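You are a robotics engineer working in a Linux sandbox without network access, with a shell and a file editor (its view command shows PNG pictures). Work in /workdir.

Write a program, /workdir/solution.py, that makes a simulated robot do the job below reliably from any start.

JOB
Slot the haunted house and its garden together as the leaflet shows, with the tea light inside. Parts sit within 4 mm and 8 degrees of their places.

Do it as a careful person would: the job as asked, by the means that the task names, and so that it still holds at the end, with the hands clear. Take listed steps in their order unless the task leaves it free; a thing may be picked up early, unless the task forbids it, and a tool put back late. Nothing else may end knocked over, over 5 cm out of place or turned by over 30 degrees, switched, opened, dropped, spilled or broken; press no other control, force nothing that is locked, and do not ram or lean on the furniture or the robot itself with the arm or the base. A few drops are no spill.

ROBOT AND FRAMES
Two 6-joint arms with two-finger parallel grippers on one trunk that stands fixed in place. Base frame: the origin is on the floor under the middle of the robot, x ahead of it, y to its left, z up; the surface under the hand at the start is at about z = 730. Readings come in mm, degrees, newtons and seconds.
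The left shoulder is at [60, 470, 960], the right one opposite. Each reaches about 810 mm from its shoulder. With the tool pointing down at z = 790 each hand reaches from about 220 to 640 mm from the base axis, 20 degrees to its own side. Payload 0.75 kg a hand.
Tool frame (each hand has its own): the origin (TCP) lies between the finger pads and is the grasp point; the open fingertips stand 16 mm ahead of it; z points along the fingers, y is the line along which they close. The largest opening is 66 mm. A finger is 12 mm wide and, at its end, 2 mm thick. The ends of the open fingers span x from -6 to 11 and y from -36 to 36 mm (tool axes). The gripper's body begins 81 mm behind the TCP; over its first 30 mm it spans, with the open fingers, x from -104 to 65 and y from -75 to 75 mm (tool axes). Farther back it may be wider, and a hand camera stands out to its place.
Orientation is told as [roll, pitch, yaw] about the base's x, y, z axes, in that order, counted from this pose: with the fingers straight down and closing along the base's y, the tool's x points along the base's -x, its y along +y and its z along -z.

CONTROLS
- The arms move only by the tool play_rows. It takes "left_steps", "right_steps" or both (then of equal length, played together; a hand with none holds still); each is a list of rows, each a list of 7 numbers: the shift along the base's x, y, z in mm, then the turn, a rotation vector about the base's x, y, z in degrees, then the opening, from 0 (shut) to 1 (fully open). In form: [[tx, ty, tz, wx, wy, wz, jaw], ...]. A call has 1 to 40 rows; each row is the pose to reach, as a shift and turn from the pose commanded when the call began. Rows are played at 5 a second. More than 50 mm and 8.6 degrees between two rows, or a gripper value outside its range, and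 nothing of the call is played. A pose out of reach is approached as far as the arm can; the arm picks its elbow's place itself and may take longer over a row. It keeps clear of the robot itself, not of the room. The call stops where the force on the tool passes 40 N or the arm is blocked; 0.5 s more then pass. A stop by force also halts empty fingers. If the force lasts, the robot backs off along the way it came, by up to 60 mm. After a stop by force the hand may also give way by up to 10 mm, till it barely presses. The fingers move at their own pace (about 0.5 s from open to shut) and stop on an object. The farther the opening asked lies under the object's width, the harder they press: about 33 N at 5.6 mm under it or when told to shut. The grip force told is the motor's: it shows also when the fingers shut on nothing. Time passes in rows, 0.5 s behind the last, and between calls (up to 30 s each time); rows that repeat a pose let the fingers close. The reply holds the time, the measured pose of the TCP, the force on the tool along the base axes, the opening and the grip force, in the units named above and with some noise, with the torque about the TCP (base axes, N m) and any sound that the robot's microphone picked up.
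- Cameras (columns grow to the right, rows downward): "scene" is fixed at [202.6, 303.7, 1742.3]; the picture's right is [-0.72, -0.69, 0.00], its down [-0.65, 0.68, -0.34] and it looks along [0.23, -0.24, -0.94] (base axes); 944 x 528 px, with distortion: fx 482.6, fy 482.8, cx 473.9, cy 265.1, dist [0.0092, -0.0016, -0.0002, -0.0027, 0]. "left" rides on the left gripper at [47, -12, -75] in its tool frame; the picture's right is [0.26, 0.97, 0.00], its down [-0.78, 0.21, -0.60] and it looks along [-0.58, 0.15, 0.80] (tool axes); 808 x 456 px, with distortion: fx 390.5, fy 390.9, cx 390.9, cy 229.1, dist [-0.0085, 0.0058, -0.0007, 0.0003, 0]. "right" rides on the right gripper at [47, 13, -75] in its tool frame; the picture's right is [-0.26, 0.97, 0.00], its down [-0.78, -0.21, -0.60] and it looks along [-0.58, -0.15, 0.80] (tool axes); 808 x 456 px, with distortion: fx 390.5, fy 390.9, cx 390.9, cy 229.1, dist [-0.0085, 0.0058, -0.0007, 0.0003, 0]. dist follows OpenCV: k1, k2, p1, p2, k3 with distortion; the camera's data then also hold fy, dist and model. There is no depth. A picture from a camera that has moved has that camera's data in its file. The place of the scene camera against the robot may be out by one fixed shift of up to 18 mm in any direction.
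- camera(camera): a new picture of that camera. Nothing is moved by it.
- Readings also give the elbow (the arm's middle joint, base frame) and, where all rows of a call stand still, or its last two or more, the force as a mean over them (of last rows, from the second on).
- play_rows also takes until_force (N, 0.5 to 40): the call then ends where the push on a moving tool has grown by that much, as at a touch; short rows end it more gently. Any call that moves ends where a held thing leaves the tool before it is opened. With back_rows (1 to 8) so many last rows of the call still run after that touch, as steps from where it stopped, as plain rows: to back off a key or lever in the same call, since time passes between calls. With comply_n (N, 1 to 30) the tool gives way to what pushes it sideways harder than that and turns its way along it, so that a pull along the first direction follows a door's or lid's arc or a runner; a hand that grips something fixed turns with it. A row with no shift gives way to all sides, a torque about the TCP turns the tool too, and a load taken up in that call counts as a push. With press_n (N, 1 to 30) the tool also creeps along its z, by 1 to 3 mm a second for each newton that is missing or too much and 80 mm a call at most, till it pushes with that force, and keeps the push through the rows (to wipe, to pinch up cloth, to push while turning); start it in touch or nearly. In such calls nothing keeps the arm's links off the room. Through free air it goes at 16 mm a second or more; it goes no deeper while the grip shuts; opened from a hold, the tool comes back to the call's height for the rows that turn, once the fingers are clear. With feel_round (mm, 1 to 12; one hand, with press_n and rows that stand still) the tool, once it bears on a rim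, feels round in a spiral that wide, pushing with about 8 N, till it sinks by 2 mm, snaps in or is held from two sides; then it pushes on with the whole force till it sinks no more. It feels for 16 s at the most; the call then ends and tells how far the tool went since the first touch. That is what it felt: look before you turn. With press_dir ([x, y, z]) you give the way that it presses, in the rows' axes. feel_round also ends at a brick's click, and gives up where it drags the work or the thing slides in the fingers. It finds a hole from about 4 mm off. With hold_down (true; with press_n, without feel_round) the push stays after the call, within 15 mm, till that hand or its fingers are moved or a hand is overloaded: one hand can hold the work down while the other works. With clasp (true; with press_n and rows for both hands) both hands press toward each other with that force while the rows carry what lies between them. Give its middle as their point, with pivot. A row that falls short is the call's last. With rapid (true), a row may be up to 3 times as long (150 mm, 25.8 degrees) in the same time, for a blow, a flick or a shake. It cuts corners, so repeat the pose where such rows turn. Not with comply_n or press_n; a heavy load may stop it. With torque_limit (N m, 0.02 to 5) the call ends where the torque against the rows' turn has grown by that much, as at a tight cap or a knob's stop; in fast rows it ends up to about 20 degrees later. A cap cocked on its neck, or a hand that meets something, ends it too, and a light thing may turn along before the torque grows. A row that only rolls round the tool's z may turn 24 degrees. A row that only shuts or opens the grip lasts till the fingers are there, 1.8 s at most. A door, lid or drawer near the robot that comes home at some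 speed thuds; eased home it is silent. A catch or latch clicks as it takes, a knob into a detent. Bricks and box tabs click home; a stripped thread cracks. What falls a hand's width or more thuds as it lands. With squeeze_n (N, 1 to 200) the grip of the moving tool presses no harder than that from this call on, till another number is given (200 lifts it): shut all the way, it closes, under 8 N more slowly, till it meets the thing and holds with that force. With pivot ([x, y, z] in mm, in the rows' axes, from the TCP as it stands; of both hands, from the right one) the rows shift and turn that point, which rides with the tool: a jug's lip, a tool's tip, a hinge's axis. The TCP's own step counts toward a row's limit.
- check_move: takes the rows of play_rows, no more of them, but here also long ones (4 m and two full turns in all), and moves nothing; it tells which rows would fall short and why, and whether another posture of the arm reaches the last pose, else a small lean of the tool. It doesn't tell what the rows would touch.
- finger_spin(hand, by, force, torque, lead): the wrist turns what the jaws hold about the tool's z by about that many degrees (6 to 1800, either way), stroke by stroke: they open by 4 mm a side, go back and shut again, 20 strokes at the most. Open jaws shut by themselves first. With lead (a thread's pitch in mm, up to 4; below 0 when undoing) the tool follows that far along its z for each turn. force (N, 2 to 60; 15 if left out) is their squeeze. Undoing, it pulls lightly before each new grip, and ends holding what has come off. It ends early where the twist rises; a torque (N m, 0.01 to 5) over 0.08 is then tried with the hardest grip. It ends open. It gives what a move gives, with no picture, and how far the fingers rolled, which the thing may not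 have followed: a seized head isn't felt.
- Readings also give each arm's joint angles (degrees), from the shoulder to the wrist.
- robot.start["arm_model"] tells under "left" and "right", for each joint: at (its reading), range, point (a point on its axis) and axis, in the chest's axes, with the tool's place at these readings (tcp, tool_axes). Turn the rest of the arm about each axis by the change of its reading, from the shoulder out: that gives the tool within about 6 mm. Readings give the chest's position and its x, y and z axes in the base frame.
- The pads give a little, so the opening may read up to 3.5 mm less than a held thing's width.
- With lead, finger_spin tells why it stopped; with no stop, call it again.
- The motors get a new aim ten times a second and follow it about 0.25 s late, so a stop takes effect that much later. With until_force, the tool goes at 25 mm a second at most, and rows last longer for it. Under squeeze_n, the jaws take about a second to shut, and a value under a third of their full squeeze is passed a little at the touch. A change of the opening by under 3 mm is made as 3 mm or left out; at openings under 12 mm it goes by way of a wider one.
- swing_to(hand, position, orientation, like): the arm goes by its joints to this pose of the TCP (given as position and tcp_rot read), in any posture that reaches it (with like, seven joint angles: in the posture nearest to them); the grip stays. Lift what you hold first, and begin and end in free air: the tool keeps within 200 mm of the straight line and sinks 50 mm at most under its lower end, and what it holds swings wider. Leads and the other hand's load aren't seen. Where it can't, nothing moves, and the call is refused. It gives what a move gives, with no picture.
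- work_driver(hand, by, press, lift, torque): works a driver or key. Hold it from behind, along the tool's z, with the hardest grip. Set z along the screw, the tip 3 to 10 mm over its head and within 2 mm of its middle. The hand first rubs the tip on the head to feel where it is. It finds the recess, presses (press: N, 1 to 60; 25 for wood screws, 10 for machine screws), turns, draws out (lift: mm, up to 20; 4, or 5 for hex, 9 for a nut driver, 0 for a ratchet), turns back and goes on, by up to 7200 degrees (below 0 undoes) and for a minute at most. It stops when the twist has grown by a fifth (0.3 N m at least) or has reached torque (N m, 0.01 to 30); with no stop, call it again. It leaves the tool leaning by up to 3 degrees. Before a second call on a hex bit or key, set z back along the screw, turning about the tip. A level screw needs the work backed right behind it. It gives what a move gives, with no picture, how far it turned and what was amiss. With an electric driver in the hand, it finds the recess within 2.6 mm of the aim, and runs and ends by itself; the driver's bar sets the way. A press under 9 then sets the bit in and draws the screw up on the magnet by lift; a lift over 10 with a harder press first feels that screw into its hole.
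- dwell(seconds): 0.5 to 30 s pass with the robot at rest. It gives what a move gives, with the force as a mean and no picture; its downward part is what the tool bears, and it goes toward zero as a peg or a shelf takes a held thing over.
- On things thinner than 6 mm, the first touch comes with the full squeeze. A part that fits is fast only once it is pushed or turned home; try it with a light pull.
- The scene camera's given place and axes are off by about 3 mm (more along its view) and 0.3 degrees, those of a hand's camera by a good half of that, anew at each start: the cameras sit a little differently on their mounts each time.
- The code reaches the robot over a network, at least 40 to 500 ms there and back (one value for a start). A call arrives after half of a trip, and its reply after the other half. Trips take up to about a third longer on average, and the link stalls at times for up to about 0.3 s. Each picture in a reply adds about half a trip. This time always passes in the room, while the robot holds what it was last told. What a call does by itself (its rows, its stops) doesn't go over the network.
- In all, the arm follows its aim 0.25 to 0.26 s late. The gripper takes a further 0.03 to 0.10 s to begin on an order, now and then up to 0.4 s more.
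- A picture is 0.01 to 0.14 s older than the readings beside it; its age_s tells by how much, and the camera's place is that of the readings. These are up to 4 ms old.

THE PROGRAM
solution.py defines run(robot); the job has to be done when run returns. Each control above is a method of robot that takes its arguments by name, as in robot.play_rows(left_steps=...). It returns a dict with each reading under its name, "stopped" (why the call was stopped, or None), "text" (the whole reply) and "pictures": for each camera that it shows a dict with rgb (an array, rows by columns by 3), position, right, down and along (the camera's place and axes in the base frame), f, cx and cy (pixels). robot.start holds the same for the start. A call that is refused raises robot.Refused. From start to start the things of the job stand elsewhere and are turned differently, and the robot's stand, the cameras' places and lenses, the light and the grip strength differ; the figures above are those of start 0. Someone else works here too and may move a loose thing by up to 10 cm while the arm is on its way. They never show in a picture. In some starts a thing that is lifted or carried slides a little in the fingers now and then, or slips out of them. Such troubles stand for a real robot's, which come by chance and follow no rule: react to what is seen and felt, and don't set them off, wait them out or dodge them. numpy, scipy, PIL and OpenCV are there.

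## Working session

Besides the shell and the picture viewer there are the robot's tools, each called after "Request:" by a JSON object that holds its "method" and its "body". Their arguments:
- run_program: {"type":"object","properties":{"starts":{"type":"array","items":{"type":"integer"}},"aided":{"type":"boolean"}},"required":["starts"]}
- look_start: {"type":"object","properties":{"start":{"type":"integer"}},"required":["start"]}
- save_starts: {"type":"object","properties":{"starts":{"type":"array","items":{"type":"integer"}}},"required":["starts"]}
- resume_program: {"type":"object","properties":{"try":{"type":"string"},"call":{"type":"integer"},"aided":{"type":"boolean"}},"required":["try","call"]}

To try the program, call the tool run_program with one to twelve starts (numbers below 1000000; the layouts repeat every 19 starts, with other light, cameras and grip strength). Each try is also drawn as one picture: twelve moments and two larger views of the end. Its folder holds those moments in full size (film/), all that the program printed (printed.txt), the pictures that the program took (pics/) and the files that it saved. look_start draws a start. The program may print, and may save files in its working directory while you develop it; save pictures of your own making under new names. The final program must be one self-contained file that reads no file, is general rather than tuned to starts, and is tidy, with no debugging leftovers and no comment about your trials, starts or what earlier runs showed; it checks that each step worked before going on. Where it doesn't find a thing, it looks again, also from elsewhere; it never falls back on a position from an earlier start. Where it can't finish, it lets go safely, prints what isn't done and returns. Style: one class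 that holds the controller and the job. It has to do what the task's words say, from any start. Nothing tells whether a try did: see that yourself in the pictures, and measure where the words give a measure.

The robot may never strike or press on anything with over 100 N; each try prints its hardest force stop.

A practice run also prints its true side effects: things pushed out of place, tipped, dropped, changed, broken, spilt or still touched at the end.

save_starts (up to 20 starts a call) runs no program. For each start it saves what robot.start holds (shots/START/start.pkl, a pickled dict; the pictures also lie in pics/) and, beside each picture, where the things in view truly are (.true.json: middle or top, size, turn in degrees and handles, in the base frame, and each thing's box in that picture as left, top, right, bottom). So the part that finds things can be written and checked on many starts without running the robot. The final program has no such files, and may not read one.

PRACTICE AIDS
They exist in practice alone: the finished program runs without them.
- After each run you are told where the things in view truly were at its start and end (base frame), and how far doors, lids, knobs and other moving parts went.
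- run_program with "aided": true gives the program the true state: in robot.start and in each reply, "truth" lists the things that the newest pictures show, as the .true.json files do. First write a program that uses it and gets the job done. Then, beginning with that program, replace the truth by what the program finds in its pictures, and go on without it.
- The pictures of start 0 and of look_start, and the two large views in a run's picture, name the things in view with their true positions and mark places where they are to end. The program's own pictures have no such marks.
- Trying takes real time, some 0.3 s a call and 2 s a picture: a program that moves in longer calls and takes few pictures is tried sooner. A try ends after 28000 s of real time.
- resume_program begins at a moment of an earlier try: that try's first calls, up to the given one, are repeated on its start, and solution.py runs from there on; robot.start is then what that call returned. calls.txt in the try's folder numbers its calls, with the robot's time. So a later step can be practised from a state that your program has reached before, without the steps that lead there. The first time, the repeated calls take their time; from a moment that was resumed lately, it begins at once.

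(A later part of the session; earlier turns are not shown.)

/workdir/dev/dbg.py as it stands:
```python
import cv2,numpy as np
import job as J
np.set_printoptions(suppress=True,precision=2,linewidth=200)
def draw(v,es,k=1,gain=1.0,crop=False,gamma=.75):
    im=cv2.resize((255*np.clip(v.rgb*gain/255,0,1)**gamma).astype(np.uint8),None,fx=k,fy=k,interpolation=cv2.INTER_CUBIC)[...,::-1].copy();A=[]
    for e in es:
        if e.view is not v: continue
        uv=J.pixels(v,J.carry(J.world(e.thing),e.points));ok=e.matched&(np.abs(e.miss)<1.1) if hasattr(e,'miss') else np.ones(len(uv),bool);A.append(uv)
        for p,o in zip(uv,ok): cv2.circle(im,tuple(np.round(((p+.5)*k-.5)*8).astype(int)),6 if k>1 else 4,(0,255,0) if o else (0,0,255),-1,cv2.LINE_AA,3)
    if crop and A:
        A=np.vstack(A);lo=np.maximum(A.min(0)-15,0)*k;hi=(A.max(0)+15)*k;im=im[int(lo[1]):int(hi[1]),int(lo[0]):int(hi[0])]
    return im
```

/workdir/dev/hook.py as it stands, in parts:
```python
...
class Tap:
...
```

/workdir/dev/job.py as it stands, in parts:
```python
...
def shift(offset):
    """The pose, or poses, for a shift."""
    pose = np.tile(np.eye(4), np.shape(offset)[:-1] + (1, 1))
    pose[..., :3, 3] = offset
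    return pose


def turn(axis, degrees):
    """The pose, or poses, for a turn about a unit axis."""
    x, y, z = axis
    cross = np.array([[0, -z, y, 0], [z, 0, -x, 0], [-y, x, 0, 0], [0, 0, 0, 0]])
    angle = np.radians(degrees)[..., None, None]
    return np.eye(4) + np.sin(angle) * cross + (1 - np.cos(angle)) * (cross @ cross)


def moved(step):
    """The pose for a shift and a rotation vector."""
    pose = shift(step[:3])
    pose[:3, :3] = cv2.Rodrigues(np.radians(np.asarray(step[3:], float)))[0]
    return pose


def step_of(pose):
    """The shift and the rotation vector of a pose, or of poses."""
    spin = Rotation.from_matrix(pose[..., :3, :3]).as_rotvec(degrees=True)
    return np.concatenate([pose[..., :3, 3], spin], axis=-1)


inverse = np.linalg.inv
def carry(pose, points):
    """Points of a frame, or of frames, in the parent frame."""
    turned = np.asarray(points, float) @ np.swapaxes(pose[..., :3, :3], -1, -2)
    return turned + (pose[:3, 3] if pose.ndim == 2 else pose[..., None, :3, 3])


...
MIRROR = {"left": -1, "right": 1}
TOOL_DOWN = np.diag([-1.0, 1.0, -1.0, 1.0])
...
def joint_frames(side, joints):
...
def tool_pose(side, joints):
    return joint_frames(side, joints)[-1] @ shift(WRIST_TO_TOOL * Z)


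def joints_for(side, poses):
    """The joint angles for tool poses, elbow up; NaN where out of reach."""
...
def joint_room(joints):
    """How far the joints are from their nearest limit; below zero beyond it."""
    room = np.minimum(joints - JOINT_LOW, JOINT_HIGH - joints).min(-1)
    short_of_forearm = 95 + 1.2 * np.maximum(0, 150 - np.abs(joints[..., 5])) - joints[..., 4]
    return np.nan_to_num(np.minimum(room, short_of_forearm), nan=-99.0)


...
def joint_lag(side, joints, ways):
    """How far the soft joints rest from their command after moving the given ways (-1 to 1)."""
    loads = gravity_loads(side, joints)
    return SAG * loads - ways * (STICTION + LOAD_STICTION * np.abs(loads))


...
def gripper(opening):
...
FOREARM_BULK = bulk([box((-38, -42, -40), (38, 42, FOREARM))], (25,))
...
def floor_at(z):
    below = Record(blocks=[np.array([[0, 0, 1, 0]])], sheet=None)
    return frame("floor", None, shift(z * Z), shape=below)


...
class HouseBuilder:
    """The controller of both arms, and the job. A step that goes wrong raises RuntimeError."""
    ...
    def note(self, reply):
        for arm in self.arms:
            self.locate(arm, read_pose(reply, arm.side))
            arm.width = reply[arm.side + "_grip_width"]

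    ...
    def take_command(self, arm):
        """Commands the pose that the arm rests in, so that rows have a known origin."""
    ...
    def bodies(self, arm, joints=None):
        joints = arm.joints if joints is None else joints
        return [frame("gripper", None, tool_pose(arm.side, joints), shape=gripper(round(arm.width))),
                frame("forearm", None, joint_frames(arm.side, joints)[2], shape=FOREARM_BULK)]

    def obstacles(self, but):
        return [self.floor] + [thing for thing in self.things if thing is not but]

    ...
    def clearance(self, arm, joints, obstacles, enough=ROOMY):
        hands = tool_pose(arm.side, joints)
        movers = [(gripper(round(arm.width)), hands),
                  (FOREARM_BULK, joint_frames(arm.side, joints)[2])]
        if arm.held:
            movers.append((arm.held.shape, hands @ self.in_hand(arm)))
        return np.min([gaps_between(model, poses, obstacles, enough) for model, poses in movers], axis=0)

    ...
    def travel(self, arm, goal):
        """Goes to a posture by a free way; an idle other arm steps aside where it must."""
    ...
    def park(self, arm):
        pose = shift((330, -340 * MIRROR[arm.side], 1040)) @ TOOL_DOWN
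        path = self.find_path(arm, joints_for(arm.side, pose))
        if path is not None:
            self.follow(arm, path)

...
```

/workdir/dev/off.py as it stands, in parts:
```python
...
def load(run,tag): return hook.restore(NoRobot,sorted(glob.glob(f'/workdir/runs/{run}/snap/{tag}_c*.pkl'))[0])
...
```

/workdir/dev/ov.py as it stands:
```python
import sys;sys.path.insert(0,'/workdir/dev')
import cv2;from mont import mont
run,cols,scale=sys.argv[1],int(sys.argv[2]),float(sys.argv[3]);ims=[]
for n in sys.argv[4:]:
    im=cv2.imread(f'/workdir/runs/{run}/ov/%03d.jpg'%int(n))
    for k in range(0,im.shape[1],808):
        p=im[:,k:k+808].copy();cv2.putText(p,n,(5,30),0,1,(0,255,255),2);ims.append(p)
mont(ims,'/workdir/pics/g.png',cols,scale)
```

```bash
cd /workdir; cat > dev/exp1.py <<'E'
import hook,job as J,pickle,os,time
from job import *
def both(b,cmds,**kw):
    k={}
    for arm,c in zip(b.arms,cmds):
        P=tool_pose(arm.side,c);k[arm.side+'_steps']=np.c_[P[:,:3,3]-arm.command[:3,3],step_of(P@inverse(arm.command))[:,3:],np.ones(len(P))].round(4).tolist();arm.command=P[-1]
    o=b.robot.play_rows(**k,**kw);b.note(o);return o
def strat(name,arm,q0,q1):
    s=arm.side;sag=joint_lag(s,q1,0);fr=sag-joint_lag(s,q1,1);d=q1-q0;w=np.clip(d/0.04,-1,1)
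    kind,*p=name
    if kind=='mono':   # gain, rows
        g,n=p;sh=np.r_[0,np.arange(0.5,n-1),n-1]/(n-1);W=np.r_[0.8,np.ones(n)][:,None]*w
        return q0+sh[:,None]*d-sag+g*W*fr
    if kind=='deg':    # amplitude, rows per half cycle, half cycles
        A,m,n=p;a=np.repeat(np.linspace(A,0,n)*(-1.)**np.arange(n),m);sh=np.minimum(1,np.arange(1,len(a)+1)/3)
        return q0+sh[:,None]*d-sag+a[:,None]*fr
    if kind=='back':   # back off by so many degrees in every joint, then ramp
        B,n=p;w=np.array([1,1,-1,1,1,1]);sh=np.r_[1,1,1,np.linspace(1,0,n)]
        return q1-sh[:,None]*B*w-sag+np.r_[-1,-1,0,np.ones(n)][:,None]*w*fr
S=[('mono',1,6),('mono',.7,6),('mono',1,14),('deg',1.5,1,10),('deg',2.5,1,10),('deg',1.3,2,8),('deg',2,1,16),('back',.6,7)]
def run(robot):
    start=int(os.getcwd().split('start')[-1]);b=HouseBuilder(hook.Tap(robot));rng=np.random.default_rng(start);out=[]
    for a in b.arms:b.take_command(a)
    b.floor=floor_at(860)
    if start>=100: return body(b,rng)
    try:
      for rep in range(4):
        nominal=[]
        for a in b.arms:
            while True:
                P=shift((rng.uniform(380,540),-MIRROR[a.side]*rng.uniform(130,330),rng.uniform(885,900)))@turn(Z,rng.uniform(0,360))@turn(Y,rng.uniform(0,30))@TOOL_DOWN@turn(Z,rng.uniform(0,360))
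                q=joints_for(a.side,P)
                if joint_room(q)>12 and b.clearance(a,q[None],b.obstacles(None)+b.bodies(a.other))[0]>8: break
            b.travel(a,q);nominal.append(P)
        for i in range(40):
            name=S[i%len(S)] if i<8 else S[rng.integers(len(S))]
            q0=[a.read for a in b.arms];q1=[joints_for(a.side,shift(rng.uniform(-1,1,3)*(2,2,5))@P@moved(np.r_[0,0,0,rng.uniform(-.7,.7,3)])) for a,P in zip(b.arms,nominal)]
            c=[strat(name,a,x,y) for a,x,y in zip(b.arms,q0,q1)];o=both(b,c)
            for k,a in enumerate(b.arms): out.append(dict(name=name,side=a.side,rep=rep,q0=q0[k],q1=q1[k],c=c[k],q=a.read,F=o[a.side+'_force']))
    finally: pickle.dump(out,open('log.pkl','wb'))
def body(b,rng):
    out=[]
    try:
      for a in b.arms: b.park(a)
      for i in range(260):
        a=b.arms[i%2]
        rows=[];Ps=[];last=a.command;dist=ang=0
        while len(rows)<10:
            P=shift((rng.uniform(60,380),rng.uniform(-250,250),rng.uniform(740,1150)))@turn(Z,rng.uniform(0,360))@turn(Y,rng.uniform(0,75))@TOOL_DOWN@turn(Z,rng.uniform(0,360))
            q=joints_for(a.side,P)
            if joint_room(q)<5: continue
            break
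        path=tool_pose(a.side,np.linspace(a.read,q,31)[1:])
        rows=np.c_[path[:,:3,3]-a.command[:3,3],step_of(path@inverse(a.command))[:,3:],np.ones(len(path))].round(3).tolist()
        try: o=b.robot.r.check_move(**{a.side+'_steps':rows});out.append(dict(side=a.side,path=path,text=o['text'],other=a.other.read))
        except b.robot.Refused as e: print(e)
    finally: pickle.dump(out,open('log.pkl','wb'))
E
cat > solution.py <<'E'
import sys; sys.path.insert(0,'/workdir/dev')
import exp1
def run(robot): exp1.run(robot)
E
```

```text
(no output)
```

Request:
{"method": "run_program", "body": {"starts": [3,1,22,117]}}

```text
start 3: the program crashed; ended at 154 s after 53 calls; force stops 0; side effects: none; picture: runs/018_start3/film.png
truly, at the start (base frame, mm): garden base middle [485.0, 45.0, 745.0], turned -90.0 degrees; door wall middle [615.0, 280.0, 804.0], turned -90.0 degrees; window wall middle [615.0, 407.0, 804.0], turned -90.0 degrees; side wall middle [550.0, 280.0, 772.0], turned -90.0 degrees; side wall middle [550.0, 407.0, 772.0], turned -90.0 degrees; black tree middle [615.0, -190.0, 797.0], turned -90.0 degrees; brown tree middle [616.0, -305.0, 792.0], turned -90.0 degrees; card ghost middle [550.0, -190.0, 775.0], turned -90.0 degrees; card pumpkin middle [490.0, -315.0, 767.0], turned -90.0 degrees; gravestone middle [490.0, -170.0, 768.0], turned -90.0 degrees; gravestone middle [490.0, -240.0, 768.0], turned -90.0 degrees; fence middle [490.0, 280.0, 763.0], turned -90.0 degrees; fence middle [490.0, 407.0, 763.0], turned -90.0 degrees; card bat middle [550.0, -290.0, 763.0], turned -90.0 degrees; tea light middle [316.0, 29.0, 756.0], turned -157.0 degrees; roof middle [354.0, 316.0, 781.0], turned 103.0 degrees
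truly, at the end (base frame, mm): garden base middle [485.0, 45.0, 745.0], turned -90.0 degrees; door wall middle [615.0, 280.0, 804.0], turned -90.0 degrees; window wall middle [615.0, 407.0, 804.0], turned -90.0 degrees; side wall middle [550.0, 280.0, 772.0], turned -90.0 degrees; side wall middle [550.0, 407.0, 772.0], turned -90.0 degrees; black tree middle [615.0, -190.0, 797.0], turned -90.0 degrees; card ghost middle [550.0, -190.0, 775.0], turned -90.0 degrees; card pumpkin middle [490.0, -315.0, 767.0], turned -90.0 degrees; gravestone middle [490.0, -170.0, 768.0], turned -90.0 degrees; gravestone middle [490.0, -240.0, 768.0], turned -90.0 degrees; fence middle [490.0, 280.0, 763.0], turned -90.0 degrees; fence middle [490.0, 407.0, 763.0], turned -90.0 degrees; card bat middle [550.0, -290.0, 763.0], turned -90.0 degrees; tea light middle [316.0, 29.0, 756.0], turned -157.0 degrees; roof middle [354.0, 316.0, 781.0], turned 103.0 degrees; tower middle [360.0, -444.0, 787.0], turned -126.0 degrees
Traceback (most recent call last):
  File "solution.py", line 3, in run
    def run(robot): exp1.run(robot)
                    ~~~~~~~~^^^^^^^
  File "/workdir/dev/exp1.py", line 38, in run
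    c=[strat(name,a,x,y) for a,x,y in zip(b.arms,q0,q1)];o=both(b,c)
                                                           ~~~~^^^^^
  File "/workdir/dev/exp1.py", line 7, in both
    o=b.robot.play_rows(**k,**kw);b.note(o);return o
  File "/workdir/dev/hook.py", line 20, in g
    try:o=f(**k)
          ~^^^^^
Refused: row 2 steps farther than a row can; nothing moved

start 1: the program crashed; ended at 99 s after 35 calls; force stops 0; side effects: none; picture: runs/018_start1/film.png
truly, at the start (base frame, mm): garden base middle [430.0, 42.0, 745.0], turned -90.0 degrees; door wall middle [560.0, 277.0, 804.0], turned -90.0 degrees; window wall middle [560.0, 404.0, 804.0], turned -90.0 degrees; side wall middle [495.0, 277.0, 772.0], turned -90.0 degrees; side wall middle [495.0, 404.0, 772.0], turned -90.0 degrees; black tree middle [559.0, -193.0, 797.0], turned -90.0 degrees; brown tree middle [560.0, -308.0, 792.0], turned -90.0 degrees; card ghost middle [494.0, -193.0, 775.0], turned -90.0 degrees; card pumpkin middle [434.0, -318.0, 767.0], turned -90.0 degrees; gravestone middle [434.0, -173.0, 768.0], turned -90.0 degrees; gravestone middle [434.0, -243.0, 768.0], turned -90.0 degrees; fence middle [435.0, 277.0, 763.0], turned -90.0 degrees; fence middle [435.0, 404.0, 763.0], turned -90.0 degrees; card bat middle [494.0, -293.0, 763.0], turned -90.0 degrees; tea light middle [281.0, -13.0, 756.0], turned 29.0 degrees; roof middle [306.0, 295.0, 781.0], turned -64.0 degrees
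truly, at the end (base frame, mm): garden base middle [430.0, 42.0, 745.0], turned -90.0 degrees; door wall middle [560.0, 277.0, 804.0], turned -90.0 degrees; window wall middle [560.0, 404.0, 804.0], turned -90.0 degrees; side wall middle [495.0, 277.0, 772.0], turned -90.0 degrees; side wall middle [495.0, 404.0, 772.0], turned -90.0 degrees; black tree middle [559.0, -193.0, 797.0], turned -90.0 degrees; card ghost middle [494.0, -193.0, 775.0], turned -90.0 degrees; card pumpkin middle [434.0, -318.0, 767.0], turned -90.0 degrees; gravestone middle [434.0, -173.0, 768.0], turned -90.0 degrees; gravestone middle [434.0, -243.0, 768.0], turned -90.0 degrees; fence middle [435.0, 277.0, 763.0], turned -90.0 degrees; fence middle [435.0, 404.0, 763.0], turned -90.0 degrees; card bat middle [494.0, -293.0, 763.0], turned -90.0 degrees; tea light middle [281.0, -13.0, 756.0], turned 29.0 degrees; roof middle [306.0, 295.0, 781.0], turned -64.0 degrees; tower middle [356.0, -281.0, 796.0], turned 100.0 degrees
Traceback (most recent call last):
  File "solution.py", line 3, in run
    def run(robot): exp1.run(robot)
                    ~~~~~~~~^^^^^^^
  File "/workdir/dev/exp1.py", line 38, in run
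    c=[strat(name,a,x,y) for a,x,y in zip(b.arms,q0,q1)];o=both(b,c)
                                                           ~~~~^^^^^
  File "/workdir/dev/exp1.py", line 7, in both
    o=b.robot.play_rows(**k,**kw);b.note(o);return o
  File "/workdir/dev/hook.py", line 20, in g
    try:o=f(**k)
          ~^^^^^
Refused: row 2 steps farther than a row can; nothing moved

start 22: the program crashed; ended at 32 s after 10 calls; force stops 0; side effects: none; picture: runs/018_start22/film.png
truly, at the start (base frame, mm): garden base middle [485.0, 45.0, 745.0], turned -90.0 degrees; door wall middle [615.0, 280.0, 804.0], turned -90.0 degrees; window wall middle [615.0, 407.0, 804.0], turned -90.0 degrees; side wall middle [550.0, 280.0, 772.0], turned -90.0 degrees; side wall middle [550.0, 407.0, 772.0], turned -90.0 degrees; black tree middle [615.0, -190.0, 797.0], turned -90.0 degrees; brown tree middle [616.0, -305.0, 792.0], turned -90.0 degrees; card ghost middle [550.0, -190.0, 775.0], turned -90.0 degrees; card pumpkin middle [490.0, -315.0, 767.0], turned -90.0 degrees; gravestone middle [490.0, -170.0, 768.0], turned -90.0 degrees; gravestone middle [490.0, -240.0, 768.0], turned -90.0 degrees; fence middle [490.0, 280.0, 763.0], turned -90.0 degrees; fence middle [490.0, 407.0, 763.0], turned -90.0 degrees; card bat middle [550.0, -290.0, 763.0], turned -90.0 degrees; tea light middle [316.0, 29.0, 756.0], turned -157.0 degrees; roof middle [354.0, 316.0, 781.0], turned 103.0 degrees
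truly, at the end (base frame, mm): garden base middle [485.0, 45.0, 745.0], turned -90.0 degrees; door wall middle [615.0, 280.0, 804.0], turned -90.0 degrees; window wall middle [615.0, 407.0, 804.0], turned -90.0 degrees; side wall middle [550.0, 280.0, 772.0], turned -90.0 degrees; side wall middle [550.0, 407.0, 772.0], turned -90.0 degrees; black tree middle [615.0, -190.0, 797.0], turned -90.0 degrees; brown tree middle [616.0, -305.0, 792.0], turned -90.0 degrees; card ghost middle [550.0, -190.0, 775.0], turned -90.0 degrees; card pumpkin middle [490.0, -315.0, 767.0], turned -90.0 degrees; gravestone middle [490.0, -170.0, 768.0], turned -90.0 degrees; gravestone middle [490.0, -240.0, 768.0], turned -90.0 degrees; fence middle [490.0, 280.0, 763.0], turned -90.0 degrees; fence middle [490.0, 407.0, 763.0], turned -90.0 degrees; tea light middle [316.0, 29.0, 756.0], turned -157.0 degrees; roof middle [354.0, 316.0, 781.0], turned 103.0 degrees; tower middle [360.0, -444.0, 787.0], turned -126.0 degrees
Traceback (most recent call last):
  File "solution.py", line 3, in run
    def run(robot): exp1.run(robot)
                    ~~~~~~~~^^^^^^^
  File "/workdir/dev/exp1.py", line 38, in run
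    c=[strat(name,a,x,y) for a,x,y in zip(b.arms,q0,q1)];o=both(b,c)
                                                           ~~~~^^^^^
  File "/workdir/dev/exp1.py", line 7, in both
    o=b.robot.play_rows(**k,**kw);b.note(o);return o
  File "/workdir/dev/hook.py", line 20, in g
    try:o=f(**k)
          ~^^^^^
Refused: row 2 steps farther than a row can; nothing moved

start 117: the program ran to its end; ended at 33 s after 264 calls; force stops 0; side effects: none; picture: runs/018_start117/film.png
truly, at the start (base frame, mm): garden base middle [485.0, 45.0, 745.0], turned -90.0 degrees; door wall middle [615.0, 280.0, 804.0], turned -90.0 degrees; window wall middle [615.0, 407.0, 804.0], turned -90.0 degrees; side wall middle [550.0, 280.0, 772.0], turned -90.0 degrees; side wall middle [550.0, 407.0, 772.0], turned -90.0 degrees; black tree middle [615.0, -190.0, 797.0], turned -90.0 degrees; brown tree middle [616.0, -305.0, 792.0], turned -90.0 degrees; card ghost middle [550.0, -190.0, 775.0], turned -90.0 degrees; card pumpkin middle [490.0, -315.0, 767.0], turned -90.0 degrees; gravestone middle [490.0, -170.0, 768.0], turned -90.0 degrees; gravestone middle [490.0, -240.0, 768.0], turned -90.0 degrees; fence middle [490.0, 280.0, 763.0], turned -90.0 degrees; card bat middle [550.0, -290.0, 763.0], turned -90.0 degrees; tea light middle [316.0, 29.0, 756.0], turned -157.0 degrees; roof middle [354.0, 316.0, 781.0], turned 103.0 degrees; tower middle [360.0, -444.0, 787.0], turned -126.0 degrees
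truly, at the end (base frame, mm): garden base middle [485.0, 45.0, 745.0], turned -90.0 degrees; door wall middle [615.0, 280.0, 804.0], turned -90.0 degrees; window wall middle [615.0, 407.0, 804.0], turned -90.0 degrees; side wall middle [550.0, 280.0, 772.0], turned -90.0 degrees; side wall middle [550.0, 407.0, 772.0], turned -90.0 degrees; black tree middle [615.0, -190.0, 797.0], turned -90.0 degrees; brown tree middle [616.0, -305.0, 792.0], turned -90.0 degrees; card ghost middle [550.0, -190.0, 775.0], turned -90.0 degrees; card pumpkin middle [490.0, -315.0, 767.0], turned -90.0 degrees; gravestone middle [490.0, -170.0, 768.0], turned -90.0 degrees; gravestone middle [490.0, -240.0, 768.0], turned -90.0 degrees; fence middle [490.0, 280.0, 763.0], turned -90.0 degrees; fence middle [490.0, 407.0, 763.0], turned -90.0 degrees; card bat middle [550.0, -290.0, 763.0], turned -90.0 degrees; tea light middle [316.0, 29.0, 756.0], turned -157.0 degrees; roof middle [354.0, 316.0, 781.0], turned 103.0 degrees
```

```bash
cd /workdir; cat > dev/an1.py <<'E'
import sys,pickle,glob;sys.path.insert(0,'/workdir/dev')
from job import *
np.set_printoptions(precision=2,suppress=True,linewidth=200)
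L=[dict(r,run=f) for f in glob.glob(f'/workdir/runs/{sys.argv[1]}_start*/log.pkl') for r in pickle.load(open(f,'rb')) if 'name' in r]
for name in dict.fromkeys(r['name'] for r in L):
    R=[r for r in L if r['name']==name];E=np.array([r['q']-r['q1'] for r in R]);P=np.array([tool_pose(r['side'],r['q'])[:3,3]-tool_pose(r['side'],r['q1'])[:3,3] for r in R])
    over=E*np.sign([r['q1']-r['q0'] for r in R])
    keys=[(r['run'],r['side'],r['rep']) for r in R];E2=E.copy();P2=P.copy();dof=len(R)-len(set(keys))
    for k in set(keys):
        m=[x==k for x in keys];E2[m]-=E[m].mean(0);P2[m]-=P[m].mean(0)
    print(name,len(R),'rms',np.sqrt((E**2).mean(0)),'over',over.mean(0),'P',np.sqrt((P**2).mean(0)),'P unbiased',np.sqrt((P2**2).sum(0)/max(1,dof)))
E
python3 dev/an1.py 018
python3 - <<'E'
import pickle,collections,re
L=pickle.load(open('/workdir/runs/018_start117/log.pkl','rb'))
print(len(L))
for r in L[:14]: print(r['text'][:400].replace('\n',' | '));print()
E
```

```text
('mono', 1, 6) 14 rms [0.08 0.15 0.28 0.1  0.24 0.17] over [-0.05  0.01  0.13  0.05  0.1  -0.  ] P [1.1  1.12 1.19] P unbiased [0.6  0.97 1.14]
('mono', 0.7, 6) 20 rms [0.12 0.21 0.21 0.16 0.17 0.18] over [-0.06 -0.15  0.07  0.03 -0.03 -0.02] P [0.77 1.08 1.41] P unbiased [0.68 0.78 1.43]
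('mono', 1, 14) 22 rms [0.12 0.15 0.27 0.16 0.25 0.2 ] over [-0.08  0.04  0.07 -0.01  0.08  0.06] P [0.8  0.99 1.1 ] P unbiased [0.61 0.72 0.79]
('deg', 1.5, 1, 10) 24 rms [0.1  0.32 0.25 0.09 0.14 0.14] over [-0.07 -0.22 -0.15 -0.02  0.   -0.04] P [0.85 1.08 2.39] P unbiased [0.8  0.9  2.07]
('deg', 2.5, 1, 10) 26 rms [0.09 0.21 0.24 0.08 0.16 0.14] over [ 0.01 -0.06 -0.01  0.01  0.02  0.06] P [0.92 0.87 1.52] P unbiased [0.79 0.75 1.55]
('deg', 1.3, 2, 8) 12 rms [0.05 0.15 0.28 0.11 0.1  0.14] over [-0.03 -0.05 -0.14 -0.01  0.    0.02] P [1.05 0.81 1.12] P unbiased [0.84 0.61 1.14]
('deg', 2, 1, 16) 14 rms [0.09 0.22 0.25 0.07 0.12 0.11] over [-0.03 -0.1  -0.06 -0.01 -0.05  0.03] P [0.88 0.92 1.55] P unbiased [0.62 0.52 1.78]
('back', 0.6, 7) 24 rms [0.08 0.17 0.36 0.17 0.23 0.2 ] over [-0.   -0.06  0.01  0.03  0.03 -0.08] P [0.92 1.05 0.66] P unbiased [0.44 0.61 0.45]
260
left hand would fall short: row 24, 25, 26, 27, 28, 29, 30 (row 24: the arm would meet the robot's body; short by 16.0 mm and 0.0 degrees; no clear posture reaches the last pose from here)

every row is in reach

every row is in reach

every row is in reach

left hand would fall short: row 21, 22, 23, 24, 25, 26, 27, 28, 29, 30 (row 21: the arm would meet the robot's body; short by 4.0 mm and 1.0 degrees; no clear posture reaches the last pose from here)

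every row is in reach

left hand would fall short: row 21, 22, 23, 24, 25, 26, 27, 28, 29, 30 (row 21: joint 6 at its end (1 is at the shoulder); short by 5.0 mm and 52.0 degrees; another posture of the arm reaches the last pose)

every row is in reach

left hand would fall short: row 28, 29, 30 (row 28: the arm would meet the robot's body; short by 9.0 mm and 1.0 degrees; no clear posture reaches the last pose from here)

every row is in reach

left hand would fall short: row 29, 30 (row 29: the arm would meet the robot's body; short by 5.0 mm and 1.0 degrees; no clear posture reaches the last pose from here; it does with the tool turned by [-4.0, 14.0, -1.0] degrees about the base axes)

every row is in reach

every row is in reach

right hand would fall short: row 26, 27, 28, 29, 30 (row 26: the arm would meet the robot's body; short by 9.0 mm and 1.0 degrees; no clear posture reaches the last pose from here)
```

```bash
cd /workdir; python3 dev/ov.py 017_start3 2 1.0 39 41 >/dev/null; ls runs/017_start3/pics | sed -n '200,216p'
```

```text
243_left.png
247_left.json
247_left.png
251_left.json
251_left.png
255_left.json
255_left.png
256_right.json
256_right.png
258_left.json
258_left.png
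259_right.json
259_right.png
261_left.json
261_left.png
262_right.json
262_right.png
```

View /workdir/pics/g.png

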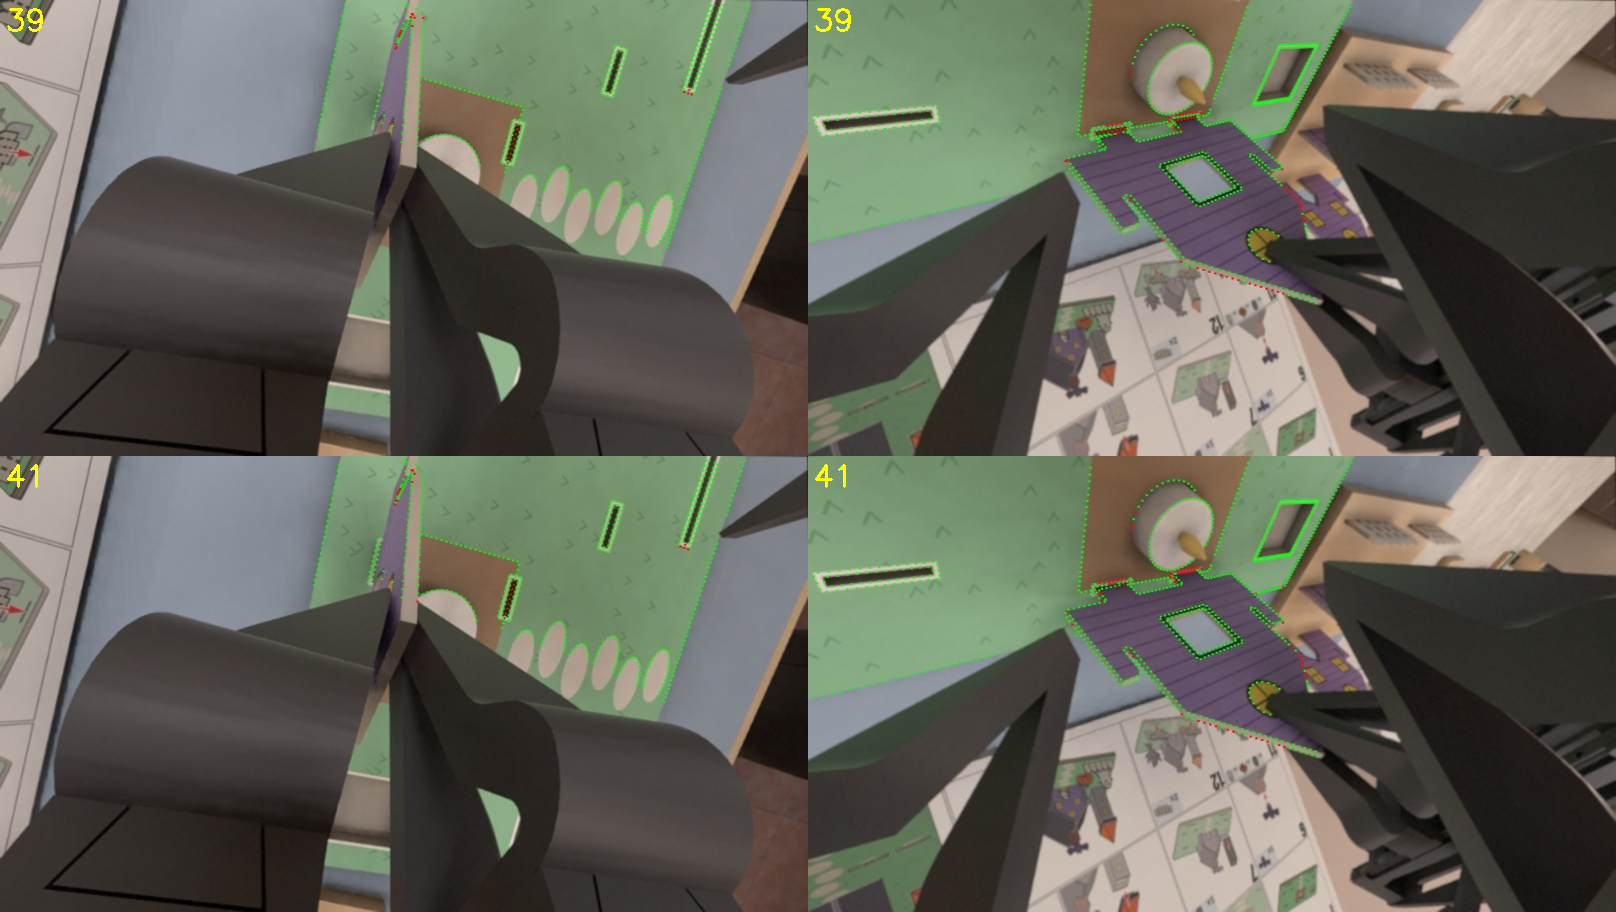

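```bash
cd /workdir; cat > dev/an2.py <<'E'
import sys,pickle,re,collections;sys.path.insert(0,'/workdir/dev')
from job import *
np.set_printoptions(precision=0,suppress=True,linewidth=200)
L=pickle.load(open('/workdir/runs/018_start117/log.pkl','rb'))
C=collections.Counter();hit=[];free=[]
for r in L:
    m=re.search(r'\(row (\d+): ([^;]*); short by ([\d.]+)',r['text'])
    C[m and m.group(2)]+=1
    n=int(m.group(1))-1 if m else 30
    free+=[(r['side'],p) for p in r['path'][:n]]
    if m and 'body' in m.group(2): hit.append((r['side'],r['path'][n],float(m.group(3)),r['path'][n-1]))
    if m and 'joint' in m.group(2): print(m.group(2),joints_for(r['side'],r['path'][n-1:n+1]))
print(C)
G=gripper(66).cloud
def cloud(s,p): return np.vstack([carry(p,G),carry(joint_frames(s,joints_for(s,p))[2],FOREARM_BULK.cloud)])
rows=[]
for s,p,d,pp in hit:
    c=cloud(s,p);k=c[:,0].argmin();rows.append((c[k],d,G[k] if k<len(G) else 'fore',s))
for x in sorted(rows,key=lambda x:x[0][1]): print(*x)
A=np.vstack([cloud(s,p)[::3] for s,p in free]);A=A[A[:,0]<260]
for z in range(700,1400,50):
    print(z,*['%4.0f'%A[(abs(A[:,2]-z)<25)&(abs(A[:,1]-y)<25),0].min(initial=999) for y in range(-400,401,50)])
E
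python3 dev/an2.py
```

```text
joint 6 at its end (1 is at the shoulder) [[ 63.   5. 100. -59.  49. -82.]
 [ 65.   5. 100. -62.  47. -87.]]
joint 6 at its end (1 is at the shoulder) [[  65.   27.   88.   15.   89. -118.]
 [  67.   29.   87.   15.   89. -124.]]
joint 6 at its end (1 is at the shoulder) [[  44.   27.  104.    6.   44. -137.]
 [  44.   28.  104.    6.   42. -144.]]
joint 6 at its end (1 is at the shoulder) [[ 78.  -8. 133. -84.  51. -37.]
 [ 80.  -8. 134. -88.  49. -39.]]
joint 6 at its end (1 is at the shoulder) [[  79.   35.   71.  -11.   79.  -96.]
 [  81.   37.   70.  -12.   78. -100.]]
joint 6 at its end (1 is at the shoulder) [[  66.   30.   71.  -31.   68.  -97.]
 [  68.   32.   70.  -33.   67. -102.]]
joint 6 at its end (1 is at the shoulder) [[ 60. -10. 133. -81.  51. -62.]
 [ 62.  -9. 134. -86.  49. -67.]]
joint 6 at its end (1 is at the shoulder) [[  63.   40.   77.   13.   48. -119.]
 [  65.   42.   76.   13.   47. -125.]]
joint 6 at its end (1 is at the shoulder) [[  57.    6.  101.    5.   84. -119.]
 [  58.    7.  101.    5.   84. -124.]]
joint 6 at its end (1 is at the shoulder) [[ 69.  31.  94. -24.  48. -95.]
 [ 71.  32.  94. -25.  47. -99.]]
joint 6 at its end (1 is at the shoulder) [[ 62.  -8. 130. -35.  51. -92.]
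 [ 64.  -8. 131. -37.  49. -98.]]
joint 6 at its end (1 is at the shoulder) [[  68.   -0.  123.   -1.   58. -108.]
 [  70.    0.  123.   -1.   57. -114.]]
joint 6 at its end (1 is at the shoulder) [[  76.   24.   61.  -27.  103. -105.]
 [  78.   25.   59.  -28.  103. -110.]]
joint 6 at its end (1 is at the shoulder) [[  67.   37.   47.   -2.   89. -107.]
 [  69.   39.   45.   -2.   89. -112.]]
joint 6 at its end (1 is at the shoulder) [[  62.    9.  100.  -44.   50.  -95.]
 [  63.   10.  100.  -46.   49. -100.]]
joint 5 at its end (1 is at the shoulder) [[  53.   15.   65.   33.   85. -123.]
 [  54.   16.   64.   34.   85. -129.]]
joint 6 at its end (1 is at the shoulder) [[ 66.   4. 103. -51.  57. -81.]
 [ 68.   5. 103. -53.  55. -87.]]
joint 6 at its end (1 is at the shoulder) [[  74.   22.   79.  -47.   80.  -95.]
 [  76.   24.   78.  -49.   80. -100.]]
joint 6 at its end (1 is at the shoulder) [[  64.    6.   86.    6.   65. -112.]
 [  66.    7.   85.    6.   65. -117.]]
joint 6 at its end (1 is at the shoulder) [[ 75.  -0. 115. -80.  50. -57.]
 [ 77.   0. 115. -83.  49. -59.]]
Counter({None: 179, "the arm would meet the robot's body": 57, 'joint 6 at its end (1 is at the shoulder)': 19, 'the arm is stretched': 4, 'joint 5 at its end (1 is at the shoulder)': 1})
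[  26. -444. 1262.] 8.0 fore right
[  30. -435. 1256.] 4.0 fore right
[  36. -418. 1252.] 8.0 fore right
[  49. -404. 1249.] 13.0 fore right
[  67. -396. 1250.] 7.0 fore right
[  32. -382. 1252.] 6.0 fore right
[  52. -381. 1238.] 6.0 fore right
[  46. -380. 1233.] 9.0 fore right
[ 144. -369. 1223.] 4.0 fore right
[  51. -346. 1221.] 6.0 fore right
[ 143. -344. 1211.] 7.0 fore right
[  77. -330. 1206.] 4.0 fore right
[ 107. -328. 1215.] 13.0 fore right
[  70. -312. 1193.] 14.0 fore right
[  76. -311. 1173.] 10.0 fore right
[  49. -303. 1176.] 6.0 fore right
[  49. -289. 1144.] 17.0 fore right
[  94. -275. 1130.] 12.0 fore right
[ 152. -271. 1111.] 13.0 fore right
[  46. -269. 1117.] 19.0 fore right
[  76. -268. 1128.] 11.0 fore right
[  53. -261. 1129.] 12.0 fore right
[ 104. -255. 1101.] 15.0 fore right
[  44. -242. 1071.] 23.0 fore right
[   6. -214. 1006.] 9.0 [  32.  -36. -232.] right
[   7. -113.  996.] 16.0 [-126.  -23. -150.] left
[  37. -104.  942.] 15.0 [-126.  -23. -100.] left
[-97.  28. 920.] 4.0 [-126.   23. -150.] right
[ 26.  46. 995.] 16.0 [-126.  -23. -150.] left
[ 94.  91. 851.] 6.0 [ 9. 35. 16.] left
[  78.  233. 1050.] 7.0 fore left
[  66.  247. 1082.] 8.0 fore left
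[  32.  262. 1112.] 4.0 fore left
[  33.  269. 1114.] 9.0 fore left
[  68.  280. 1133.] 22.0 fore left
[  48.  282. 1144.] 17.0 fore left
[  25.  282. 1132.] 15.0 fore left
[  85.  283. 1138.] 13.0 fore left
[  64.  289. 1146.] 16.0 fore left
[  67.  293. 1152.] 12.0 fore left
[  62.  295. 1176.] 13.0 fore left
[  39.  300. 1170.] 5.0 fore left
[ 106.  302. 1158.] 8.0 fore left
[  83.  308. 1177.] 5.0 fore left
[  30.  332. 1202.] 6.0 fore left
[  29.  336. 1210.] 33.0 fore left
[  52.  339. 1197.] 5.0 fore left
[  69.  342. 1210.] 6.0 fore left
[  45.  344. 1210.] 15.0 fore left
[  70.  349. 1214.] 17.0 fore left
[  92.  361. 1241.] 5.0 fore left
[  60.  365. 1220.] 4.0 fore left
[  90.  367. 1255.] 4.0 fore left
[  36.  369. 1220.] 16.0 fore left
[  21.  411. 1245.] 14.0 fore left
[  26.  443. 1259.] 5.0 fore left
[  21.  454. 1261.] 4.0 fore left
700  999  999  999  999  204  999  999  999  999  999  999  999  999  999  999  999  999
750  999  999  222  189  200  225  208  209  190  230  999  213  212  193  999  999  999
800  999  247  227  189  191  183  187  189  169  164  151  180  183  182  209  999  999
850  999  257  234  159  118   88   77    5   24   96   55  109   57   60   89  260  999
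900  199  182  149   93   78   77   46    9  -18  -77 -102   -2    6   62   70   73  180
950  205  192  149   28   26   47  -40  -45  -50  -80 -103  -74  -96  -78   56   71  165
1000  999  206  101   22   33  -51  -59  -74  -60  -36  -45  -90 -117  -86   63  129  154
1050  238   96   46   33  -39  -56  -72  -82  -64  -32  -64  -88  -90  -57  -73  112  137
1100  129   27   31  -29  -47  -63  -75  -79  -36  -10  -12  -20  -84  -97  -59    2  136
1150    9    6  -28  -40  -52  -61  -34  -44  -35  -32  -27  -39  -52  -79  -61  -46    6
1200   10  -13  -18  -35  -46  -60  -30  -37  -40  -30  -40  -41  -33  -35  -62  -23  -24
1250    9    3  -21  -22   -8  -45   -5   31   30   21  -47   -9  -32  -28  -27  -45  -28
1300   11    5    9   -2   27   89  139   31   63   63   54   65   30  -28   11  -31  -11
1350  999   77   62  116   79   96  241  999  234  168  177  145  181  127  123  109  145
```

```bash
cd /workdir; cat >> dev/an2.py <<'E'
print('---')
def dist(c,x0,z0): return np.hypot(np.maximum(c[:,0]-x0,0),np.maximum(c[:,2]-z0,0)).min() if ((c[:,0]>x0)|(c[:,2]>z0)).all() else np.maximum(c[:,0]-x0,c[:,2]-z0).min()
H=[cloud(s,p) for s,p,d,pp in hit];F=[cloud(s,p) for s,p in free if p[0,3]<330 and p[2,3]<900]
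for x0 in(150,170,190):
  for z0 in(810,830,850):
    h=np.array([dist(c,x0,z0) for c in H]);f=np.array([dist(c,x0,z0) for c in F]);print(x0,z0,np.percentile(h,[0,25,50,75,90,100]),np.percentile(f,[0,1,3,10]))
for (s,p,d,pp),c in zip(hit,H):
    k=np.hypot(np.maximum(c[:,0]-170,0),np.maximum(c[:,2]-830,0)).argmin();print(s,d,'%.0f'%dist(c,170,830),c[k],G[k] if k<len(G) else 'fore',p[:3,3],joints_for(s,p))
E
python3 dev/an2.py | sed -n '/---/,$p'
```

```text
---
150 810 [-12.  19.  23.  27.  30.  34.] [ 1. 26. 31. 40.]
150 830 [-13.   1.   8.  18.  22.  26.] [-1.  8. 13. 26.]
150 850 [-28. -13.  -3.   6.  17.  26.] [-19.  -9.  -5.  11.]
170 810 [-25.   8.  15.  20.  24.  26.] [-6. 16. 22. 30.]
170 830 [-32.  -2.   1.   4.   5.   6.] [-19.   5.   8.  15.]
170 850 [-33. -19. -14.  -6.  -1.   6.] [-21. -12.  -8.   2.]
190 810 [-45.  -3.  14.  19.  23.  26.] [-26.  -0.   9.  24.]
190 830 [-45. -13.  -6.  -1.   3.   6.] [-26.  -8.  -2.   7.]
190 850 [-52. -22. -19. -17. -15. -14.] [-39. -16. -13.  -7.]
left 16.0 -4 [169. -36. 830.] [  8. -41.   0.] [187.   2. 832.] [75. 37. 79. -1. 68. 61.]
left 4.0 4 [168. 215. 834.] [  9. -35.  16.] [199. 218. 858.] [ 70.  -1. 135. -18.  44.  13.]
left 9.0 3 [125. -98. 833.] [ 9. 35. 16.] [ 149. -113.  861.] [ 86.  43.  64. -15.  57. 133.]
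left 5.0 4 [170. 234. 834.] [ 46.  24. -70.] [209. 213. 759.] [ 52.  20. 133.  26.  29.  44.]
right 9.0 -0 [ 170. -188.  829.] [ 10. -38.   9.] [ 174. -154.  850.] [ 91.  10. 133. -58.  46. 142.]
right 8.0 1 [ 171. -240.  829.] [ 10. -38.   9.] [ 195. -212.  843.] [ 62.   0. 136.   1.  37.  85.]
left 16.0 -2 [155.  15. 828.] [-4. 33. 16.] [156.  47. 847.] [ 78.  27.  94.  -2.  63. -95.]
left 7.0 -1 [170. -24. 829.] [ 39. -24. -70.] [218.  24. 780.] [ 75.  58.  55. -12.  95.  67.]
right 15.0 -1 [170. 175. 828.] [ 1. 33. 16.] [149. 146. 837.] [ 67.  51.  81. 101.  52.  59.]
left 5.0 3 [148.  74. 833.] [ 9. 35. 16.] [181.  60. 850.] [ 75.  24.  98.  -3.  60. 130.]
right 12.0 -25 [164.  61. 788.] [-126.  -23. -150.] [311. -69. 805.] [ 80.  47.  94. -71.  73.  -5.]
right 7.0 6 [ 176. -126.  817.] [  9. -35.  16.] [ 211. -113.  831.] [ 40.  29. 123.  78.  63.   6.]
left 17.0 -4 [169. -13. 819.] [-30. -57. -50.] [244. -44. 814.] [ 81.  40.  85. -43.  46. -32.]
right 13.0 -1 [ 146. -143.  829.] [ -4. -35.  16.] [ 136. -124.  861.] [ 60.   9. 127.  47.  46.  -2.]
right 4.0 -9 [ 158. -119.  827.] [-126.  -23. -115.] [ 314. -188.  808.] [ 66.  27. 113. -45.  56. -73.]
right 23.0 -13 [168. 137. 828.] [ 12.  58. -58.] [244. 113. 807.] [ 84.  54.  61. -45.  56.  62.]
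right 6.0 3 [170. -93. 833.] [ 21.  76. -78.] [ 216. -191.  855.] [ 79.  34. 100. -31.  95.  83.]
left 33.0 -12 [148. -52. 830.] [ -6. -38.   9.] [177. -40. 852.] [  85.   26.  114. -111.   24.   90.]
left 14.0 -0 [142. 168. 830.] [ -4. -35.  16.] [166. 166. 860.] [ 87.  10. 124. -33.  57.  13.]
left 12.0 -1 [163.  85. 829.] [ -4. -35.  16.] [197.  85. 848.] [74. 36. 82. -8. 87. -6.]
right 13.0 1 [171. -79. 830.] [-19. -55. -38.] [220. -29. 828.] [ 55.  28. 126. 121.  44.  26.]
left 6.0 4 [173. 114. 833.] [-25. -55. -36.] [238. 126. 855.] [ 85.  27. 109. -51.  71.   9.]
left 4.0 6 [165. -22. 836.] [ 21. -76. -78.] [270. -45. 865.] [ 86.  47.  76. -67.  71.  27.]
left 5.0 6 [176.  32. 830.] [-28. -56. -45.] [240.  35. 787.] [ 67.  33.  98.   2.  41. -43.]
left 16.0 -1 [117. -61. 829.] [ -4. -35.  16.] [137. -86. 850.] [ 83.  43.  64.  -4.  65. -64.]
right 6.0 5 [ 155. -217.  835.] [ 21.  76. -78.] [ 262. -192.  848.] [ 81.  15. 137. -80.  52.  55.]
right 9.0 1 [ 171. -178.  831.] [-7. 40.  4.] [ 195. -146.  835.] [ 71.  15. 117.  -9.  50. -75.]
right 6.0 -12 [130. -99. 829.] [-126.  -23. -115.] [ 253. -219.  831.] [ 74.  23. 119. -40.  68. -46.]
right 7.0 3 [ 173. -174.  829.] [11. 40.  4.] [ 211. -188.  821.] [ 50.  11. 130.  29.  40. -25.]
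right 12.0 2 [172. 135. 826.] [  9. -33.  16.] [173. 141. 863.] [ 68.  43.  82.  80.  40. -27.]
left 8.0 2 [170.  60. 832.] [ 9. 35. 16.] [185.  26. 847.] [61. 36. 86. 35. 72. 39.]
left 6.0 1 [143.  43. 831.] [ -4. -35.  16.] [131.  76. 847.] [ 54.  28. 118.  72.  65.  47.]
right 4.0 5 [ 91.  26. 835.] [-4. 35. 16.] [ 95.  28. 873.] [104.  28. 109. -84.  50.  32.]
left 15.0 -1 [157. -40. 829.] [-4. 33. 16.] [134. -17. 846.] [ 81.  37.  77.  -0.  69. -48.]
left 17.0 -4 [169. 165. 821.] [ -8. -41.   0.] [210. 161. 817.] [ 65.  22. 110.  -2.  60. -41.]
right 11.0 -5 [170.   6. 815.] [ 17.  76. -94.] [253. -65. 761.] [ 74.  45.  84. -23.  66.  46.]
right 13.0 4 [174.  45. 812.] [ 9. 35. 16.] [196.  25. 786.] [ 54.  51.  90.  78.  66. -33.]
left 15.0 -4 [166.  94. 829.] [ 14. -53. -30.] [220. 125. 826.] [ 78.  24. 109. -29.  58.  51.]
left 6.0 2 [171. 108. 832.] [ 25. -55. -36.] [234. 119. 803.] [ 67.  24. 110.  -9.  47.  17.]
left 5.0 5 [152.  -1. 835.] [-25. -76. -78.] [255. -42. 849.] [ 83.  35.  97. -75.  43.  12.]
right 8.0 1 [ 171. -181.  831.] [11. 38.  7.] [ 210. -181.  843.] [ 67.   7. 128. -11.  41.   0.]
right 4.0 5 [ 163. -202.  835.] [-4. 35. 16.] [ 195. -213.  854.] [ 66.   3. 130.  -8.  49.  -5.]
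right 4.0 6 [ 175. -227.  833.] [ 9. 35. 16.] [ 213. -219.  824.] [ 32.  24. 124.  46.  69. -92.]
left 4.0 3 [150. 165. 833.] [ 25.  55. -36.] [135. 113. 878.] [ 51.  18. 145. 110.  64. -89.]
right 17.0 -3 [136.  20. 827.] [-4. 33. 16.] [132.  -9. 849.] [80. 37. 76.  3. 78. 83.]
right 6.0 4 [ 173. -228.  831.] [ 14. -43.  -6.] [ 198. -191.  820.] [ 67.  15. 122.  -7.  52.  88.]
left 8.0 3 [ 172. -117.  833.] [ 27. -56. -45.] [235. -87. 801.] [ 78.  51.  61. -17.  60.  53.]
left 22.0 -6 [160. -12. 828.] [ -5. -36.  12.] [193. -27. 840.] [ 75.  40.  73.   0.  68. -48.]
left 15.0 1 [109. -95. 831.] [-4. 35. 16.] [ 120. -118.  860.] [ 88.  40.  72. -15.  48. 130.]
left 5.0 4 [161. 211. 834.] [ -4. -35.  16.] [185. 235. 853.] [ 65.   1. 133.  -5.  51.  19.]
left 4.0 4 [164.  68. 834.] [ 9. 35. 16.] [137.  80. 861.] [ 67.  18. 109.  30.  56. -69.]
left 13.0 -32 [137. 106. 798.] [-126.  -23. -150.] [321. 160. 842.] [ 75.  36. 107. -64.  77. -45.]
left 13.0 -1 [170.  90. 828.] [ 10. -36.  12.] [177. 114. 859.] [ 70.  40.  78.   4. 102.  83.]
right 14.0 -13 [ 170. -143.  829.] [ 11. -76. -93.] [242. -75. 759.] [ 71.  31. 110. -25.  30. 124.]
right 19.0 -2 [149.  57. 828.] [ -4. -35.  16.] [166.  83. 851.] [ 82.  43.  66.  -9.  63. 127.]
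left 16.0 -2 [127. 124. 829.] [-4. 33. 16.] [146.  97. 846.] [ 80.  18. 109.  -6.  55. 126.]
right 10.0 2 [172. -79. 817.] [ 9. 33. 16.] [ 161. -100.  847.] [ 69.  32.  90.  11.  83. 115.]
```

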